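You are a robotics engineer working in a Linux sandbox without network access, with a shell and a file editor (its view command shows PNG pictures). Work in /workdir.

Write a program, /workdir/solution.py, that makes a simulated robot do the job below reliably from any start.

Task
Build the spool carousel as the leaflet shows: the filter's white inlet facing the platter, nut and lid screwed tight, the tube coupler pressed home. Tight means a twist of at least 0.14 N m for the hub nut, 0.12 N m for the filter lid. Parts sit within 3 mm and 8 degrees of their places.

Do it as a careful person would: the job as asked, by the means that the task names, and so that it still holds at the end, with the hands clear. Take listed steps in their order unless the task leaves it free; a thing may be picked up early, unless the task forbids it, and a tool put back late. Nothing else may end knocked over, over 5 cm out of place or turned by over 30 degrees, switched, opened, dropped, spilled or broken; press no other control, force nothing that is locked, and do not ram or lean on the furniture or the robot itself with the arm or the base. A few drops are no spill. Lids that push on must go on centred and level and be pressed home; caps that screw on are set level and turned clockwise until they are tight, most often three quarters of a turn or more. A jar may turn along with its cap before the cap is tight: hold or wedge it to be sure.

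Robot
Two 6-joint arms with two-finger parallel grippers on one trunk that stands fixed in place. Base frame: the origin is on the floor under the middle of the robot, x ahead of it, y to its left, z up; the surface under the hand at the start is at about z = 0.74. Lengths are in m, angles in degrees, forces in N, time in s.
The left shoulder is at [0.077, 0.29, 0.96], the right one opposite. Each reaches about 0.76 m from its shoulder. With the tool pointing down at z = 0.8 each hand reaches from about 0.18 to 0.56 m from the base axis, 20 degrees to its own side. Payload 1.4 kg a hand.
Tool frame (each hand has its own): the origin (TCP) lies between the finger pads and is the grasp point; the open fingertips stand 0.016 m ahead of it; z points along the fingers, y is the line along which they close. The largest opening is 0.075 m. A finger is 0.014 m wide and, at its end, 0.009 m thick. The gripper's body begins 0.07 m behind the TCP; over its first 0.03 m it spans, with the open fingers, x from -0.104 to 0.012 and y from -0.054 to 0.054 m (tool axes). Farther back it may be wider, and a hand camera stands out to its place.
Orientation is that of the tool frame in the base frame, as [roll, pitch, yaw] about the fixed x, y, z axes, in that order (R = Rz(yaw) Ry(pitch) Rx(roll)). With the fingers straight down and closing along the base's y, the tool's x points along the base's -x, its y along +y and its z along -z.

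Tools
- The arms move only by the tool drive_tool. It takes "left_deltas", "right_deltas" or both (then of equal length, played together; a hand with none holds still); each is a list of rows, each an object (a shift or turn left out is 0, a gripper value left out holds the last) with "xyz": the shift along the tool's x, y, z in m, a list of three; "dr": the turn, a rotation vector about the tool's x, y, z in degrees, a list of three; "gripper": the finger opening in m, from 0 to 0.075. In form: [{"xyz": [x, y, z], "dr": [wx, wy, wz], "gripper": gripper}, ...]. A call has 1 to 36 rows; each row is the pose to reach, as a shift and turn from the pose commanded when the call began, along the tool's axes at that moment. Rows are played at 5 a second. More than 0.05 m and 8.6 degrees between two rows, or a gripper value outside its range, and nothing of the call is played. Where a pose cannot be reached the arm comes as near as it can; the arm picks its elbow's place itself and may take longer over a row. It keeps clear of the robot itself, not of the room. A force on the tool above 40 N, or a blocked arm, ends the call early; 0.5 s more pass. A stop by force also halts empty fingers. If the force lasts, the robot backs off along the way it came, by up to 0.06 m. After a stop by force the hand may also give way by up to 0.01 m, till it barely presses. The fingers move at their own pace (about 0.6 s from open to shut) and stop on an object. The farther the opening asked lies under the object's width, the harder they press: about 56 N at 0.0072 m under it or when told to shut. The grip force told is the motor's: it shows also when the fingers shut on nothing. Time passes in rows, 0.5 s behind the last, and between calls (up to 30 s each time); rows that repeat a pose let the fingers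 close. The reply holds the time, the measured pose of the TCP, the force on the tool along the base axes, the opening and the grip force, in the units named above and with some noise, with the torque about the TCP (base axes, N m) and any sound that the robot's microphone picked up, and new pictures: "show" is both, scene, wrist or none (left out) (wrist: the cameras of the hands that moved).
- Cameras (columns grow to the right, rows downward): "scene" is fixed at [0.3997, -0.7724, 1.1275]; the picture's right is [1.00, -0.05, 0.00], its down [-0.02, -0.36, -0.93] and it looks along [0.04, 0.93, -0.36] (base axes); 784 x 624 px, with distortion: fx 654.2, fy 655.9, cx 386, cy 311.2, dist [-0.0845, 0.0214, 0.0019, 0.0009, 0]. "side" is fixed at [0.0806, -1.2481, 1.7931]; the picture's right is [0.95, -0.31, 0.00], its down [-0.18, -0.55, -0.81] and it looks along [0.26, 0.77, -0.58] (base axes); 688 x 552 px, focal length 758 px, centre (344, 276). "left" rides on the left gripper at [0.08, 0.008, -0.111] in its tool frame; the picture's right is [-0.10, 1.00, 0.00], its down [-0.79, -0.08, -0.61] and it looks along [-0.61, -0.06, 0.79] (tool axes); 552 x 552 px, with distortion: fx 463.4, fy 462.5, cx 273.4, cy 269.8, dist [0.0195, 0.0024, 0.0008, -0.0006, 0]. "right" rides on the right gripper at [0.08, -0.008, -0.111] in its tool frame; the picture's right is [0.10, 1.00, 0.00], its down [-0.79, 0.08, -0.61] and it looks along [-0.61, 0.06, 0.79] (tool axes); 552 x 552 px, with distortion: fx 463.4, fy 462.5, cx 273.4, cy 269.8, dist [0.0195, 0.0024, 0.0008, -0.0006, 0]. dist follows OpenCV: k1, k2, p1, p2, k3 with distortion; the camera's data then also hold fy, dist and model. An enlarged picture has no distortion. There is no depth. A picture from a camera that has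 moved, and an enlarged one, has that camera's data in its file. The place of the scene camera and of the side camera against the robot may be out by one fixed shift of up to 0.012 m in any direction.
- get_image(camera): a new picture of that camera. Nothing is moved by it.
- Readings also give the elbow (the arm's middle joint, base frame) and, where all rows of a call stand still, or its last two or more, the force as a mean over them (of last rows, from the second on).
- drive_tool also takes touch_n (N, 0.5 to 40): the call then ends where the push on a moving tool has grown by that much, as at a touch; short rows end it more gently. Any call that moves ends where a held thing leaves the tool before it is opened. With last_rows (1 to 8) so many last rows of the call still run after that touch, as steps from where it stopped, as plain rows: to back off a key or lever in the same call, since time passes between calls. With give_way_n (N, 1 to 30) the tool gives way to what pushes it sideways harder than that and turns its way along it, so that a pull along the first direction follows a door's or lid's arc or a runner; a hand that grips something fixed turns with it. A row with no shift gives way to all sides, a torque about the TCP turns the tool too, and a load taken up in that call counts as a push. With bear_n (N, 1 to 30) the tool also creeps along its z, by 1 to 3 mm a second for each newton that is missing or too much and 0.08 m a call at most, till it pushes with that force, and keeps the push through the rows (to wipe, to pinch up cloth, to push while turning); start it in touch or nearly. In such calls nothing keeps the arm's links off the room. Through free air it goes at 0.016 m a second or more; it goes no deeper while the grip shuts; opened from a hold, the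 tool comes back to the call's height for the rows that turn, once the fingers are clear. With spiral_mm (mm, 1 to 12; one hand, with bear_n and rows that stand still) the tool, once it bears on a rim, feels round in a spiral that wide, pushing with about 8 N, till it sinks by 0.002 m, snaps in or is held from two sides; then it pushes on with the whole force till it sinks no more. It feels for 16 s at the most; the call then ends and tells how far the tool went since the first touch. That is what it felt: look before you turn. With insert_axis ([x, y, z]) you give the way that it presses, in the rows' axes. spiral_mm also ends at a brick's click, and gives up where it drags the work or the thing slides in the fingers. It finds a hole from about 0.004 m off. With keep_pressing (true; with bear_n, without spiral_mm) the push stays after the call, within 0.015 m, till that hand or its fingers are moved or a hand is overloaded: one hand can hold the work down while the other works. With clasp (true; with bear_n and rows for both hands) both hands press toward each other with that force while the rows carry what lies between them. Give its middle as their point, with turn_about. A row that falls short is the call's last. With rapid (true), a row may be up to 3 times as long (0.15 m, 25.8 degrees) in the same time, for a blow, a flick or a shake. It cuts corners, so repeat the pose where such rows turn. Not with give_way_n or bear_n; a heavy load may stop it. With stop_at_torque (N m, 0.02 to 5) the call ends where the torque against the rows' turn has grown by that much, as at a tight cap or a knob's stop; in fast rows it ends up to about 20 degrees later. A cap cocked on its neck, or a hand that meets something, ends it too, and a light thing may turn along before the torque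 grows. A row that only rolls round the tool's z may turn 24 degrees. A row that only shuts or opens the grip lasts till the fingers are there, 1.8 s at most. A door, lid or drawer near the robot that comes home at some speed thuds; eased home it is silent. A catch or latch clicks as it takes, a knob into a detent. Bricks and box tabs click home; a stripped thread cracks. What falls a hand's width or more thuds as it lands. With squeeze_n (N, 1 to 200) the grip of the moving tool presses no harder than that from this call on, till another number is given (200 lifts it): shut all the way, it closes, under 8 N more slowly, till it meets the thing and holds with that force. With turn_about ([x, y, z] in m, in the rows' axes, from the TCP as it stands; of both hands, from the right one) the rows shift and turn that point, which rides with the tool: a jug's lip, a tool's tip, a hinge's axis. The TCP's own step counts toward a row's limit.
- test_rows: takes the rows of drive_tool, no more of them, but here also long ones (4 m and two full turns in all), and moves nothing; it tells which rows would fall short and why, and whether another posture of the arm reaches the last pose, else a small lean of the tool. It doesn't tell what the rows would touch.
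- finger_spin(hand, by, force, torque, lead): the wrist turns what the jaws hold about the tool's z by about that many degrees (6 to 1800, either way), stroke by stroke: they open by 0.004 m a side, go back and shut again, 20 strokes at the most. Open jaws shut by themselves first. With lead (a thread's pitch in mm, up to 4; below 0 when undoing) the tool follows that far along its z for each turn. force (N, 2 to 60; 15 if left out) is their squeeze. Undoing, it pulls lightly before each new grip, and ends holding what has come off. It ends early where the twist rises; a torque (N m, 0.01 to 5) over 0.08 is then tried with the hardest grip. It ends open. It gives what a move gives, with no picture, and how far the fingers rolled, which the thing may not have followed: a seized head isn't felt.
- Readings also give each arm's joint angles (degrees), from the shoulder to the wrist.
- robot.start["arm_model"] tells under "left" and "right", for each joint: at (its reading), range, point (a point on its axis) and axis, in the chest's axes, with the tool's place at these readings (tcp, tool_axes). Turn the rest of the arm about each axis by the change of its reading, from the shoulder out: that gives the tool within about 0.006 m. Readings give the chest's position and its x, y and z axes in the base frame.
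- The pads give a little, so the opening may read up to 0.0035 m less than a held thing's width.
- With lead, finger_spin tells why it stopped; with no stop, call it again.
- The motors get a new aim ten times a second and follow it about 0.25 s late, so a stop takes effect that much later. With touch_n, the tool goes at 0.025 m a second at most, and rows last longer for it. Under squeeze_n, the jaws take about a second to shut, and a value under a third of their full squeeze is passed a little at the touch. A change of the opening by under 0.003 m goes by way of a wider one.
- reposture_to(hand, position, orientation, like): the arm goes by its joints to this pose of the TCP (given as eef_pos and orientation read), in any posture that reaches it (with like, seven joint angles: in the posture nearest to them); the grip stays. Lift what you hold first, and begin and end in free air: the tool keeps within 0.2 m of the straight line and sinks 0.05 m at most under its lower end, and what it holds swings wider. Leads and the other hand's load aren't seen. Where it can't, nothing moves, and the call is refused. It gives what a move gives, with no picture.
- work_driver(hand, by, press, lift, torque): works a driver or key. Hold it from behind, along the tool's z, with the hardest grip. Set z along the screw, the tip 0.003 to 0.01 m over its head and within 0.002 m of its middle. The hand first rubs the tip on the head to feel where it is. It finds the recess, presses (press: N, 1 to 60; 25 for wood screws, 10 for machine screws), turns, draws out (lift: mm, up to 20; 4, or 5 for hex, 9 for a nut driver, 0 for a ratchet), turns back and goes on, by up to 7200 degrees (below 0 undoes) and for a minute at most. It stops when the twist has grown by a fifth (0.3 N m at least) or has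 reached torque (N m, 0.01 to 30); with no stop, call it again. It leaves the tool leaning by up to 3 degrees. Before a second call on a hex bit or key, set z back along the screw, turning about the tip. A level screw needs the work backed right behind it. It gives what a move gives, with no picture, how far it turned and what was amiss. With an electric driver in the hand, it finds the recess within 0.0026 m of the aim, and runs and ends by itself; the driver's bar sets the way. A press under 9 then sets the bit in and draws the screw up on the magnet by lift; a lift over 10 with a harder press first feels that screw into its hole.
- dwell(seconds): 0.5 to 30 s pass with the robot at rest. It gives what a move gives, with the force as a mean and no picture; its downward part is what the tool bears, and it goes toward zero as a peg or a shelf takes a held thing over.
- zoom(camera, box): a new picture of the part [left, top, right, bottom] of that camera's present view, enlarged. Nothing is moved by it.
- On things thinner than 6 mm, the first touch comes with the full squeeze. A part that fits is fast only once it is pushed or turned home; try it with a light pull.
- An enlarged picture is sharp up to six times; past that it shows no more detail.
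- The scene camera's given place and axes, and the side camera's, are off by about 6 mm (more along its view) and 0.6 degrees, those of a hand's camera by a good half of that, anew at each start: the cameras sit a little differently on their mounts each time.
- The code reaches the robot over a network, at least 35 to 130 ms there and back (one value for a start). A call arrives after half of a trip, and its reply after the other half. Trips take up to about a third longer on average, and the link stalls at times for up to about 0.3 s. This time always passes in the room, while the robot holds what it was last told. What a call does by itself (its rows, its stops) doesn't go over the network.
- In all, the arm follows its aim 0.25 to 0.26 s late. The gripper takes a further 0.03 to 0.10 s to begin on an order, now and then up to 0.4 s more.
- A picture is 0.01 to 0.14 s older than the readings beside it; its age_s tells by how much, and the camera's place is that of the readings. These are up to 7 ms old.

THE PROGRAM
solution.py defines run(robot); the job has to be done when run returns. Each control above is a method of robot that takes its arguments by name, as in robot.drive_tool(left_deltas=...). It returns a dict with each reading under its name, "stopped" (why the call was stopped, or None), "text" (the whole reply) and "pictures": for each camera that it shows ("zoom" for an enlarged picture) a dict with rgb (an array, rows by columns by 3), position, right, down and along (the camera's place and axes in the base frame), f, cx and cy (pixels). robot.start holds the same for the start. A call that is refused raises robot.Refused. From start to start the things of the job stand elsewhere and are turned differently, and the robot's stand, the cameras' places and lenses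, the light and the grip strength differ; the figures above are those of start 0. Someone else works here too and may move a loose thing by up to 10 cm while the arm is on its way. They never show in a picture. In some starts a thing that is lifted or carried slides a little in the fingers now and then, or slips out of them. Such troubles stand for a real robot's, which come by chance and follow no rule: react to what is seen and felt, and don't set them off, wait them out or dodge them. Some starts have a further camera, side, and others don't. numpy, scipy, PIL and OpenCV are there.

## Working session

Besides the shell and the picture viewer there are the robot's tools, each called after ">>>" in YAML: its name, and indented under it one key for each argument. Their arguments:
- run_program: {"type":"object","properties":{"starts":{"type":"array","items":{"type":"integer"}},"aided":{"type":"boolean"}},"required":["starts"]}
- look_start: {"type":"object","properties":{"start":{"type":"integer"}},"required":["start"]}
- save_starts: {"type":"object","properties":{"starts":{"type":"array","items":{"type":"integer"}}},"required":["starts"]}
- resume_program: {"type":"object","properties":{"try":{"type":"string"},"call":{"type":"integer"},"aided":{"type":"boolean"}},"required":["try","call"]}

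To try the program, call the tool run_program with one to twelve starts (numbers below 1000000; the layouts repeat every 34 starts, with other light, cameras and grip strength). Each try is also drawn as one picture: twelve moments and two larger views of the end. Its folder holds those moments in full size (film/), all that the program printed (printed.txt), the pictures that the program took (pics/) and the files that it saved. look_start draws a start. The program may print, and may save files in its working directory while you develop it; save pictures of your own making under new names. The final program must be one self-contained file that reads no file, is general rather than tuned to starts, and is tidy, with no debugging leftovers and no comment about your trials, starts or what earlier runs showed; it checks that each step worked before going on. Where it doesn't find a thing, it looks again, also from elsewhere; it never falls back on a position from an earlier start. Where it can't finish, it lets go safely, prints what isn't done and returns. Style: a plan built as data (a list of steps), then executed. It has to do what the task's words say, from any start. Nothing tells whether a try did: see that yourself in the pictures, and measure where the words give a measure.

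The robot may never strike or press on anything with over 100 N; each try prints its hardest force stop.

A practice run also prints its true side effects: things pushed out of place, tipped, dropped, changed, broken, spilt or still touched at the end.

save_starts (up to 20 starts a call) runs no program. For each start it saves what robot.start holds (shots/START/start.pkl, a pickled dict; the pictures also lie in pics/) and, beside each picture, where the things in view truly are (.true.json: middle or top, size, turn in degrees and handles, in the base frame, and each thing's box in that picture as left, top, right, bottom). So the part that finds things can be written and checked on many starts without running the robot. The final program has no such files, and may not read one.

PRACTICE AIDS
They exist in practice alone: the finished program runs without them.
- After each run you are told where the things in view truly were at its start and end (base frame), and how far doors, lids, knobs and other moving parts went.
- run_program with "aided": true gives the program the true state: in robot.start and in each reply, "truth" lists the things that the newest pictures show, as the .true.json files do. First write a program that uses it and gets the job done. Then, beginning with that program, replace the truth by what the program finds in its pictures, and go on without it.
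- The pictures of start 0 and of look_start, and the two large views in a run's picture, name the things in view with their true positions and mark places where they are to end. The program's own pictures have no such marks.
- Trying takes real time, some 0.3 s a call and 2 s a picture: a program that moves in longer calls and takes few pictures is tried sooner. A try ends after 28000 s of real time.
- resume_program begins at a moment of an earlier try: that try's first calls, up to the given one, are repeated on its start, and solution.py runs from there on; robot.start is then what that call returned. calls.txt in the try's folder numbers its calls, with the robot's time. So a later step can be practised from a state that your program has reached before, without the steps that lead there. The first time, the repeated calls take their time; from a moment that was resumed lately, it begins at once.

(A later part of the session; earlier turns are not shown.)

```bash
cd /workdir && ls src dev && wc -l src/*.py
```

```text
dev:
__pycache__
an1.py
an10.py
an11.py
an12.py
an13.py
an2.py
an3.py
an4.py
an5.py
an6.py
an7.py
an8.py
an9.py
build.py
bundle.py
c_parts_dims.py
cal1.py
cal2.py
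cal3.py
cal4.py
cal5.pkl
cal5.py
cal6.py
cal7.py
cal_005.pkl
close.py
det1.py
det2.py
det3.py
det4.py
dims.py
dims2.py
dims3.py
exp1.py
exp2.py
fake.py
finger.pkl
finger.py
finger2.pkl
finger2.py
harness.py
kin.py
lib.py
m.py
mm.py
ortho1.py
probe.pkl
rundet.sh
surveyopt.py
sv1.py
sv2.py
sv3.py
sv4.py
t1.py
t2.py
t3.py
t4.py
tail.py
vis0.py
wrap.py

src:
a_geometry.py
b_solids.py
c_parts.py
d_vision.py
e_arm.py
f_calibration.py
g_finding.py
h_room.py
i_bench.py
j_grasps.py
k_skills.py
l_plan.py
   190 src/a_geometry.py
   207 src/b_solids.py
   114 src/c_parts.py
   210 src/d_vision.py
   247 src/e_arm.py
    63 src/f_calibration.py
   242 src/g_finding.py
   128 src/h_room.py
   208 src/i_bench.py
    89 src/j_grasps.py
   414 src/k_skills.py
    37 src/l_plan.py
  2149 total
```

```bash
cd /workdir && cat src/a_geometry.py src/b_solids.py src/c_parts.py
```

```text
"""Builds the spool carousel with two soft arms that are guided by their hand cameras.

The arms first calibrate themselves on the carousel's base plate and survey the table. Then the
steps of PLAN are carried out in order: each part is found, picked up, measured in the fingers,
lined up with its place, put there and checked in a fresh picture.

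Lengths are in metres and angles in radians unless a name or a docstring says otherwise.
"""
from collections import Counter
from contextlib import suppress
from dataclasses import dataclass, replace
from itertools import combinations, product

import cv2
import numpy as np
from scipy.optimize import least_squares
from scipy.spatial import ConvexHull
from scipy.spatial.transform import Rotation

MM = 1e-3
DEG = np.pi / 180
TABLE = 0.74
UP = np.array([0.0, 0.0, 1.0])


class Trouble(Exception):
    """Something did not go as it should; the step may be tried again."""


# ---------------------------------------------------------------------------------------------
# Poses
# ---------------------------------------------------------------------------------------------

def rot(vector):
    """Rotation matrix of a rotation vector."""
    return cv2.Rodrigues(np.array(vector, float))[0]


def rotvec(R):
    return Rotation.from_matrix(R[:3, :3]).as_rotvec()


def pose(R=None, p=(0, 0, 0)):
    T = np.eye(4)
    if R is not None:
        T[:3, :3] = R
    T[:3, 3] = p
    return T


def inv(T):
    return pose(T[:3, :3].T, -T[:3, :3].T @ T[:3, 3])


def apply(T, points):
    return np.asarray(points, float) @ T[:3, :3].T + T[:3, 3]


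def unit(v):
    return v / (np.sqrt(np.einsum('...i,...i', v, v))[..., None] + 1e-12)


def spin(angle):
    return pose(rot(UP * angle))


def shifted(T, shift):
    return pose(T[:3, :3], T[:3, 3] + shift)


def raised(T, height):
    return shifted(T, UP * height)


def nudged(T, step):
    """T shifted by step[:3] and turned about its own origin by step[3:], both along outer axes."""
    return pose(rot(step[3:]) @ T[:3, :3], T[:3, 3] + step[:3])


def difference(T, origin):
    """The step that nudges `origin` into T."""
    return np.r_[T[:3, 3] - origin[:3, 3], rotvec(T[:3, :3] @ origin[:3, :3].T)]


def heading(T):
    return np.arctan2(T[1, 0] - T[0, 1], T[0, 0] + T[1, 1])


def bearing(vector):
    return np.arctan2(vector[1], vector[0])


def wrap(angle, period=2 * np.pi):
    return (angle + period / 2) % period - period / 2


def angle_between(a, b):
    return np.arccos(np.clip(unit(a) @ unit(b), -1, 1))


def swing(a, b):
    """The smallest rotation that turns direction a into direction b."""
    return rot(unit(np.cross(a, b)) * angle_between(a, b))


def apart(A, B):
    """Distance between two poses, seen from above."""
    return np.linalg.norm(A[:2, 3] - B[:2, 3])


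def tool_pose(point, yaw, pitch):
    """Fingers down, closing level; a positive pitch points them towards `yaw`, away from the camera."""
    return pose(rot(UP * yaw) @ rot([0, -pitch, 0]) @ np.diag([-1.0, 1.0, -1.0]), point)


# ---------------------------------------------------------------------------------------------
# Kinematics
# ---------------------------------------------------------------------------------------------

LIMITS = np.array([[-148, 173], [-88, 118], [2, 175], [-88, 88], [2, 178], [-118, 118]]) * DEG


class Chain:
    """The six joints of one arm; `side` is 1 for the left arm and -1 for the right one.

    `stand` and `hand` are the steps by which the shoulder and the hand sit off their nominal places.
    """

    def __init__(self, side, stand=(0.0,) * 6, hand=(0.0,) * 6):
        self.side = side
        self.shoulder = np.array([0.06, 0.3 * side, 0.96])
        self.stand = nudged(pose(p=self.shoulder), stand) @ pose(p=-self.shoulder)
        self.hand = nudged(np.eye(4), hand)
        self.points = self.shoulder + np.array([
            [0, 0, -0.0409], [0.02, 0, 0], [0.02, 0, 0.264], [-0.04, 0, 0.509],
            [-0.0795, 0, 0.583], [-0.04, -0.0353 * side, 0.583]])
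        self.axes = np.array([[0, 0, -side], [0, 1, 0], [0, 1, 0], [0, 1, 0], [-side, 0, 0], [0, 1, 0]], float)
        self.tool = pose([[1, 0, 0], [0, 0, -side], [0, side, 0]], self.shoulder + [0.004, -0.1663 * side, 0.583])

    def frames(self, q):
        """The tool's pose, and a point and the direction of each joint's axis."""
        T, points, axes = self.stand, [], []
        for point, axis, angle in zip(self.points, self.axes, q):
            points.append(apply(T, point))
            axes.append(T[:3, :3] @ axis)
            R = rot(axis * angle)
            T = T @ pose(R, point - R @ point)
        return T @ self.tool @ self.hand, np.array(points), np.array(axes)

    def forward(self, q):
        return self.frames(q)[0]

    def jacobian(self, q, point):
        _, points, axes = self.frames(q)
        return np.r_[np.cross(axes, point - points).T, axes.T]

    def gravity(self, q):
        """Rough torque of the arm's own weight on each joint."""
        T, points, axes = self.frames(q)
        centres = np.array([points[0], (points[1] + points[2]) / 2, (points[2] + points[3]) / 2,
                            points[4], points[5], apply(T, [-0.044, 0, -0.08])])
        weights = np.outer([0, 1.4, 1.0, 0.45, 0.35, 0.7], -9.81 * UP)
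        return np.array([axes[j] @ np.cross(centres[j:] - points[j], weights[j:]).sum(0) for j in range(6)])

    def inverse(self, T):
        """Joint angles for one tool pose or for an array of them; NaN where it is out of reach."""
        T = inv(self.stand) @ T @ inv(self.hand)
        R = T[..., :3, :3]
        wrist = T[..., :3, 3] - R @ [0.044, 0, 0.1663] - self.shoulder
        azimuth = np.arctan2(wrist[..., 1], wrist[..., 0])
        c, s = np.cos(azimuth)[..., None], np.sin(azimuth)[..., None]
        out, across, up = c * R[..., 0, :] + s * R[..., 1, :], c * R[..., 1, :] - s * R[..., 0, :], R[..., 2, :]
        q5 = np.arccos(np.clip(-self.side * across[..., 2], -1, 1))
        slope = np.arctan2(out[..., 2], up[..., 2])
        u = np.hypot(wrist[..., 0], wrist[..., 1]) - 0.02 - 0.074 * np.sin(slope)
        w = wrist[..., 2] - 0.074 * np.cos(slope)
        upper, fore, crank = 0.264, np.hypot(0.06, 0.245), np.arctan2(0.06, 0.245)
        cosine = (u * u + w * w - upper ** 2 - fore ** 2) / (2 * upper * fore)
        bend = np.arccos(np.where(abs(cosine) <= 1, cosine, np.nan))
        q2 = np.arctan2(u, w) - np.arctan2(fore * np.sin(bend), upper + fore * np.cos(bend))
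        x_out = np.cos(slope) * out[..., 0] - np.sin(slope) * up[..., 0]
        x_up = np.sin(slope) * out[..., 0] + np.cos(slope) * up[..., 0]
        q6 = np.arctan2(-self.side * np.sin(q5) * across[..., 0] - np.cos(q5) * x_up, x_out)
        return np.stack([-self.side * azimuth, q2, bend + crank, wrap(slope - q2 - bend - crank), q5, q6], -1)

    @staticmethod
    def room(q):
        """How far the joints are from their limits and from a straight elbow."""
        margin = np.minimum(q - LIMITS[:, 0], LIMITS[:, 1] - q).min(-1)
        return np.nan_to_num(np.minimum(margin, q[..., 2] - 24 * DEG), nan=-1.0)


# ---------------------------------------------------------------------------------------------
# Solids. They are given in mm. Each tells its edges as seen from an eye (points, directions and
# weights), a sample of its surface, and which rays it blocks.
# ---------------------------------------------------------------------------------------------

def seen_edges(points, tangents, normals_a, normals_b, eye):
    """Keeps the edges that face the eye; outlines count in full, creases the less the flatter."""
    front_a, front_b = (((eye - points) * n).sum(1) > 0 for n in (normals_a, normals_b))
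    crease = np.where((normals_a * normals_b).sum(1) < 0.4, 0.4, 0.0)
    weights = np.where(front_a != front_b, 1.0, crease * front_a)
    keep = weights > 0
    return points[keep], tangents[keep], weights[keep]


def polar(radius, angle, height):
    return np.stack(np.broadcast_arrays(radius * np.cos(angle), radius * np.sin(angle), height), -1)


class Turned:
    """A body of revolution. Its (radius, height) profile runs out along the bottom and back on top."""

    GRID, STATIONS = 0.1 * MM, np.linspace(0.02, 0.98, 24)

    def __init__(self, colour, profile, frame=None, lobes=(0, 0.0)):
        self.colour, self.frame = colour, np.eye(4) if frame is None else frame
        self.profile = np.array(profile, float) * MM
        self.lobes, self.notch = lobes[0], lobes[1] * MM
        self.steps = np.roll(self.profile, -1, 0) - self.profile
        self.normals = unit(self.steps[:, ::-1] * [1, -1])
        self.radius, self.low, self.high = self.profile[:, 0].max(), self.profile[:, 1].min(), self.profile[:, 1].max()
        cells = np.round((self.profile - [0, self.low]) / self.GRID).astype(np.int32)
        section = cv2.fillPoly(np.zeros(cells.max(0)[::-1] + 3, np.uint8), [cells + [0, 1]], 1)
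        self.section = cv2.erode(section, np.ones((3, 3), np.uint8)) > 0
        self.rims = [np.vstack(c) for c in zip(*(self.rim(i) for i, p in enumerate(self.profile) if p[0] > 0))]

    def cut(self, radius, angle):
        """How deep the notches between the lobes go."""
        return (radius > self.radius - 2 * MM) * self.notch * (1 - abs(np.cos(self.lobes * angle / 2)))

    def rim(self, i):
        radius, height = self.profile[i]
        count = 4 * self.lobes if self.cut(radius, 0.1) else int(np.clip(radius / MM * 4, 16, 90))
        angle = (np.arange(count) + 0.5) * 2 * np.pi / count
        points, ahead = (polar(radius - self.cut(radius, a), a, height) for a in (angle, angle + 1e-3))
        facing = np.arctan2(*(ahead - points).T[1::-1]) - np.pi / 2
        return (points, unit(ahead - points), *(polar(n[0], facing, n[1]) for n in self.normals[[i - 1, i]]))

    def edges(self, eye):
        found = [seen_edges(*self.rims, eye)]
        for start, step, normal in zip(self.profile, self.steps, self.normals):
            if normal[0] > 0.5 and step[1] > 2.5 * MM and not self.lobes:
                touch = (start[0] + step[0] * (eye[2] - start[1]) / step[1]) / (np.hypot(*eye[:2]) + 1e-9)
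                count = int(np.clip(step[1] / (1.5 * MM), 3, 16))
                radius, height = (start + np.outer((np.arange(count) + 0.5) / count, step)).T
                for side in (-1, 1) if abs(touch) < 1 else ():
                    points = polar(radius, np.arctan2(eye[1], eye[0]) + side * np.arccos(touch), height)
                    found.append((points, np.tile(unit(points[1] - points[0]), (count, 1)), np.ones(count)))
        return [np.concatenate(c) for c in zip(*found)]

    def surface(self, count, rng):
        areas = np.linalg.norm(self.steps, axis=1) * (self.profile[:, 0] + self.steps[:, 0] / 2) * 2 * np.pi
        i, angle = rng.choice(len(areas), count, p=areas / areas.sum()), rng.uniform(0, 2 * np.pi, count)
        radius, height = (self.profile[i] + self.steps[i] * rng.uniform(0.15, 0.85, (count, 1))).T
        return (polar(radius - self.cut(radius, angle), angle, height),
                polar(self.normals[i, 0], angle, self.normals[i, 1]), areas.sum())

    def corners(self):
        return self.rims[0]

    def blocks(self, starts, eye):
        rays = unit(eye - starts) + 1e-9
        slab = np.sort(([self.low, self.high] - starts[:, 2:]) / rays[:, 2:], 1)
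        flat = (rays[:, :2] ** 2).sum(1)
        middle = -(starts[:, :2] * rays[:, :2]).sum(1) / flat
        half = np.sqrt(np.maximum(middle ** 2 - ((starts[:, :2] ** 2).sum(1) - self.radius ** 2) / flat, 0))
        enter = np.maximum(np.maximum(slab[:, 0], middle - half), 0.5 * MM)
        leave = np.minimum(slab[:, 1], middle + half)
        hit = leave > enter
        along = enter[hit, None] + (leave - enter)[hit, None] * self.STATIONS
        x, y, z = starts[hit].T[..., None] + along * rays[hit].T[..., None]
        radius = np.sqrt(x * x + y * y)
        radius += self.cut(radius, np.arctan2(y, x)) if self.lobes else 0
        column = np.minimum(np.round(radius / self.GRID).astype(int), self.section.shape[1] - 1)
        hit[hit] = self.section[np.round((z - self.low) / self.GRID).astype(int) + 1, column].any(1)
        return hit


class Ball(Turned):
    """A sphere that rests on its origin."""

    def __init__(self, colour, radius):
        angle = np.linspace(0, np.pi, 13)
        super().__init__(colour, np.c_[radius * np.sin(angle).round(6), radius * (1 - np.cos(angle))])

    def edges(self, eye):
        sight = eye - UP * self.radius
        near = self.radius / np.linalg.norm(sight)
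        angle, R = np.arange(40) * 2 * np.pi / 40, swing(UP, sight)
        points = polar(np.sqrt(1 - near ** 2), angle, near) @ R.T * self.radius + UP * self.radius
        return points, polar(1.0, angle + np.pi / 2, 0.0) @ R.T, np.ones(40)


class Convex:
    """The convex hull of some points."""

    def __init__(self, colour, points, frame=None):
        self.colour, self.frame = colour, np.eye(4) if frame is None else frame
        self.points = np.array(points, float) * MM
        hull = ConvexHull(self.points)
        self.faces, self.normals = self.points[hull.simplices], hull.equations[:, :3]
        self.planes = np.unique(hull.equations.round(6), axis=0)
        found = []
        for i, k in np.ndindex(hull.neighbors.shape):
            j = hull.neighbors[i, k]
            a, b = np.delete(self.faces[i], k, 0)
            length = np.linalg.norm(b - a)
            if i < j and self.normals[i] @ self.normals[j] < 0.9999 and length > 2.5 * MM:
                count = int(np.clip(length / (2 * MM), 3, 30))
                found.append([a + np.outer((np.arange(count) + 1) / (count + 1), b - a)]
                             + [np.tile(v, (count, 1)) for v in (unit(b - a), self.normals[i], self.normals[j])])
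        self.rims = [np.vstack(c) for c in zip(*found)]

    def edges(self, eye):
        return seen_edges(*self.rims, eye)

    def surface(self, count, rng):
        a, b, c = self.faces.transpose(1, 0, 2)
        areas = np.linalg.norm(np.cross(b - a, c - a), axis=1) / 2
        i = rng.choice(len(areas), count, p=areas / areas.sum())
        return (self.faces[i] * rng.dirichlet([2, 2, 2], count)[..., None]).sum(1), self.normals[i], areas.sum()

    def corners(self):
        return self.points

    def blocks(self, starts, eye):
        rate = unit(eye - starts) @ self.planes[:, :3].T + 1e-12
        cross = -(starts @ self.planes[:, :3].T + self.planes[:, 3] + 0.1 * MM) / rate
        return np.where(rate < 0, cross, 0.5 * MM).max(1) < np.where(rate > 0, cross, np.inf).min(1)


def tube(colour, inner, outer, low, high, frame=None):
    return Turned(colour, [(inner, low), (outer, low), (outer, high), (inner, high)], frame)


def disc(colour, inner, outer, height, chamfer, lobes=(0, 0.0)):
    rim = [(outer - chamfer, 0), (outer, chamfer), (outer, height - chamfer), (outer - chamfer, height)]
    return Turned(colour, [(inner, 0), *rim, (inner, height)], lobes=lobes)


def block(colour, xs, ys, zs, frame=None):
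    return Convex(colour, [(x, y, z) for x in xs for y in ys for z in zs], frame)


def plate(colour, xs, ys, zs, chamfer):
    levels = ((zs[0], chamfer), (zs[0] + chamfer, 0), (zs[1] - chamfer, 0), (zs[1], chamfer))
    return Convex(colour, [(x - np.sign(x) * inset, y - np.sign(y) * inset, z) for x in xs for y in ys for z, inset in levels])


def prism(colour, sides, levels):
    """A regular prism; `levels` lists (half width across the flats, height)."""
    angle = (np.arange(sides) + 0.5) * 2 * np.pi / sides
    return Convex(colour, np.vstack([polar(w / np.cos(np.pi / sides), angle, float(z)) for w, z in levels]))


class Shape:
    """Several solids in one frame. `period` is the turn about z after which it looks the same (0: any)."""

    def __init__(self, solids, period=0.0):
        self.solids, self.period = solids, period
        rng = np.random.default_rng(0)
        samples = [s.surface(400, rng) for s in solids]
        self.area = sum(area for _, _, area in samples)
        kept = [(apply(s.frame, p[:n]), normals[:n] @ s.frame[:3, :3].T, np.full(n, s.colour))
                for s, (p, normals, area) in zip(solids, samples) for n in [int(400 * area / self.area)]]
        self.dots, self.normals, self.colours = (np.concatenate(c) for c in zip(*kept))
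        corners = [apply(s.frame, s.corners()) for s in solids]
        self.corners, self.inverses = np.vstack(corners), [inv(s.frame) for s in solids]
        self.centres = np.array([(c.min(0) + c.max(0)) / 2 for c in corners])
        self.sizes = np.array([np.linalg.norm(c - m, axis=1).max() + 0.1 * MM for c, m in zip(corners, self.centres)])
        self.radius, self.height = np.hypot(*self.corners.T[:2]).max(), self.corners[:, 2].max()
        self.middle, self.size = UP * self.height / 2, np.hypot(self.radius, self.height / 2)

    def blocks(self, points, eye):
        rays, centres = unit(points - eye), self.centres - eye
        near = (centres ** 2).sum(1)[:, None] - (centres @ rays.T) ** 2 < self.sizes[:, None] ** 2
        hit = np.zeros(len(points), bool)
        for i in np.flatnonzero(near.any(1)):
            test, into = near[i] & ~hit, self.inverses[i]
            hit[test] = self.solids[i].blocks(apply(into, points[test]), apply(into, eye))
        return hit

    def edges(self, eye):
        found = []
        for solid, into in zip(self.solids, self.inverses):
            points, tangents, weights = solid.edges(apply(into, eye))
            found.append((apply(solid.frame, points), tangents @ solid.frame[:3, :3].T, weights))
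        points, tangents, weights = (np.concatenate(c) for c in zip(*found))
        free = ~self.blocks(points, eye)
        return points[free], tangents[free], weights[free]

    def skin(self, eye):
        """The surface samples that the eye sees, and their colours; steel has none of its own."""
        facing = ((unit(eye - self.dots) * self.normals).sum(1) > 0.2) & (self.colours != 'steel')
        seen = facing & ~self.blocks(self.dots, eye)
        return self.dots[seen], self.colours[seen]


# ---------------------------------------------------------------------------------------------
# The kit. Each part has its origin in the middle of its underside; the base has it under the axle.
# ---------------------------------------------------------------------------------------------

def at(x=0.0, y=0.0, z=0.0, turn=0.0):
    """A pose given in mm and degrees."""
    return pose(rot(UP * turn * DEG), np.array([x, y, z]) * MM)


def make_base():
    wall = [(x, side * x, z) for x, z in ((6.2, 6), (10.2, 6), (10.2, 26), (7.2, 26), (6.2, 25)) for side in (-1, 1)]
    return Shape([plate('dark', (-71.9, 139.9), (-71.9, 71.9), (1.8, 6), 0.8), tube('steel', 36, 48, 6, 6.05),
                  Turned('steel', [(0, 6), (3.87, 6), (3.87, 65.6), (2.9, 67), (0, 67)])]
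                 + [Convex('orange', wall, at(120, turn=a)) for a in range(0, 360, 90)], 2 * np.pi)


def make_cage():
    solids = [tube('yellow', 4.4, 12, 0, 17.2)]
    for turn in range(0, 360, 60):
        pocket = at(turn=turn) @ at(42)
        solids += [tube('yellow', 9.95, 13.5, 0, 6.1, pocket), block('yellow', (11, 29.5), (-3, 3), (0, 4.5), at(turn=turn)),
                   block('yellow', (12.5, 29.5), (-3, 3), (0, 4.5), pocket @ at(turn=120))]
    return Shape(solids, 60 * DEG)


def make_housing():
    cup = [(0, 14.6), (15.4, 14.6), (16, 15.2), (16, 32.2), (13.45, 32.2), (13.45, 37.8), (10.55, 37.8), (10.55, 18), (0, 18)]
    inlet = [(0, 15.5), (4, 15.5), (4, 21.2), (4.9, 24.2), (0, 24.2)]
    return Shape([prism('orange', 4, [(10.2, 0), (10.2, 14.6)]), Turned('orange', cup),
                  Turned('pale', inlet, pose(rot([0, -np.pi / 2, 0]), UP * 24.3 * MM))], 2 * np.pi)


def make_tray():
    pin = [(0, 6), (6.5, 6), (6.5, 16), (3.5, 16), (3.5, 21), (0, 21)]
    return Shape([block('pale', (-140, 140), (-50, 50), (2, 6)), block('pale', (-10, 10), (-10, 10), (6, 18), at(0, 27.5)),
                  tube('pale', 3.2, 6.8, 6, 15, at(55, 27.5))]
                 + [Turned('pale', pin, at(x, 27.5)) for x in (-115, -60)]
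                 + [tube('pale', 6.5, 9.5, 6, 9, at(x, -27.3)) for x in range(-115, 116, 46)], 2 * np.pi)


def make_leaflet():
    """The leaning sheet, known by the teal disc in its lower corner."""
    sheet = pose(rot([0, -61.7 * DEG, 0]), np.array([-21.7, 0, 3.4]) * MM)
    return Shape([block('pale', (0, 297), (-85, 334), (-3, 0), sheet), block('dark', (11, 79.7), (-65.3, 34.9), (0, 0.05), sheet),
                  tube('teal', 12, 29.5, 0.05, 0.1, sheet @ at(45.8))], 2 * np.pi)


SHAPES = {
    'base': make_base(), 'cage': make_cage(), 'housing': make_housing(), 'tray': make_tray(), 'leaflet': make_leaflet(),
    'ball': Shape([Ball('steel', 9.5)]),
    'platter': Shape([disc('teal', 4.6, 65, 4, 0.8), tube('dark', 52, 60, 4, 4.3),
                      Turned('teal', [(4.6, 4), (17, 4), (17, 25.3), (16.3, 26), (11.4, 26), (11.4, 19), (4.6, 19)])]),
    'adapter': Shape([Turned('pale', [(17.45, 0), (25.75, 0), (25.75, 11.7), (21.65, 21.8), (17.45, 21.8)])]),
    'bearing': Shape([disc('steel', 4.05, 11, 7, 0.55), tube('red', 6, 9.42, 7, 7.03)]),
    'washer': Shape([disc('yellow', 4.6, 9.95, 2, 0.45)]),
    'nut': Shape([disc('green', 4.4, 14.2, 12, 0.3, lobes=(10, 1.75))], 36 * DEG),
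    'post': Shape([prism('blue', 4, [(5, 0), (6.03, 1), (6.03, 79), (5, 80)])], 90 * DEG),
    'felt': Shape([disc('pink', 0, 10, 19.2, 0.95)]),
    'lid': Shape([disc('dark', 3.2, 17.6, 12.7, 0.45, lobes=(18, 0.88))], 20 * DEG),
    'coupler': Shape([Turned('yellow', [(0, 0), (2, 0), (2.95, 1.2), (2.95, 6), (0, 6)]), prism('yellow', 6, [(6, 6), (6, 17)]),
                      tube('blue', 0, 5.03, 17, 20), tube('pale', 0, 2, 20, 46)], 60 * DEG),
}
TRAY_SEATS = {'bearing': at(-115, 27.5, 16), 'washer': at(-60, 27.5, 16), 'post': at(0, 27.5, 6)}


def lying(radius, roll=0.0):
    """The pose of a part that has fallen on its side."""
    return at(z=radius) @ pose(rot([0, np.pi / 2, 0])) @ at(turn=roll)


@dataclass(frozen=True)
class Spot:
    """How a grey part shows from above: a disc, at some height, that is brighter (sign 1) or darker than a ring."""
    height: float
    disc: float
    ring: float
    sign: int
    least: float


@dataclass(frozen=True)
class Kind:
    """How to find and hold a part.

    cue: the colour or the Spot that gives it away; rests: the poses in which it may lie;
    width and tips: where the fingers take it, as its width and their ends' height in mm;
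    sides: the yaws, in degrees, from which the hand may take it.
    """
    cue: object
    rests: tuple = (at(),)
    width: float = 0.0
    tips: float = 0.0
    sides: tuple = tuple(range(0, 360, 10))


KINDS = {
    'leaflet': Kind('teal'),
    'platter': Kind('teal', width=34, tips=10),
    'cage': Kind('yellow', width=24, tips=8),
    'post': Kind('blue', (at(z=6), lying(6)), width=12, tips=58, sides=(0, 90, 180, 270)),
    'bearing': Kind('red', (at(z=16), at()), width=22, tips=3.2),
    'washer': Kind('yellow', (at(z=16), at()), width=20, tips=-2.5),
    'tray': Kind('pale'),
    'housing': Kind('orange', (at(), lying(16, 90), lying(16, 0), lying(16, -90)), width=32, tips=16,
                    sides=tuple(yaw % 360 for side in (0, 180) for yaw in range(side - 40, side + 41, 10))),
    'nut': Kind('green', width=27.5, tips=3),
    'felt': Kind('pink', (at(), lying(10)), width=20, tips=10),
    'coupler': Kind('blue', (at(), lying(6)), width=12, tips=8, sides=tuple(range(30, 360, 60))),
    'adapter': Kind(Spot(22, 13, 19.5, -1, 10), width=51.5, tips=3),
    'lid': Kind(Spot(8, 14, 27, -1, 20), width=35, tips=3),
    'ball': Kind(Spot(13, 2.5, 8, 1, 12), width=19, tips=4.5),
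}
```

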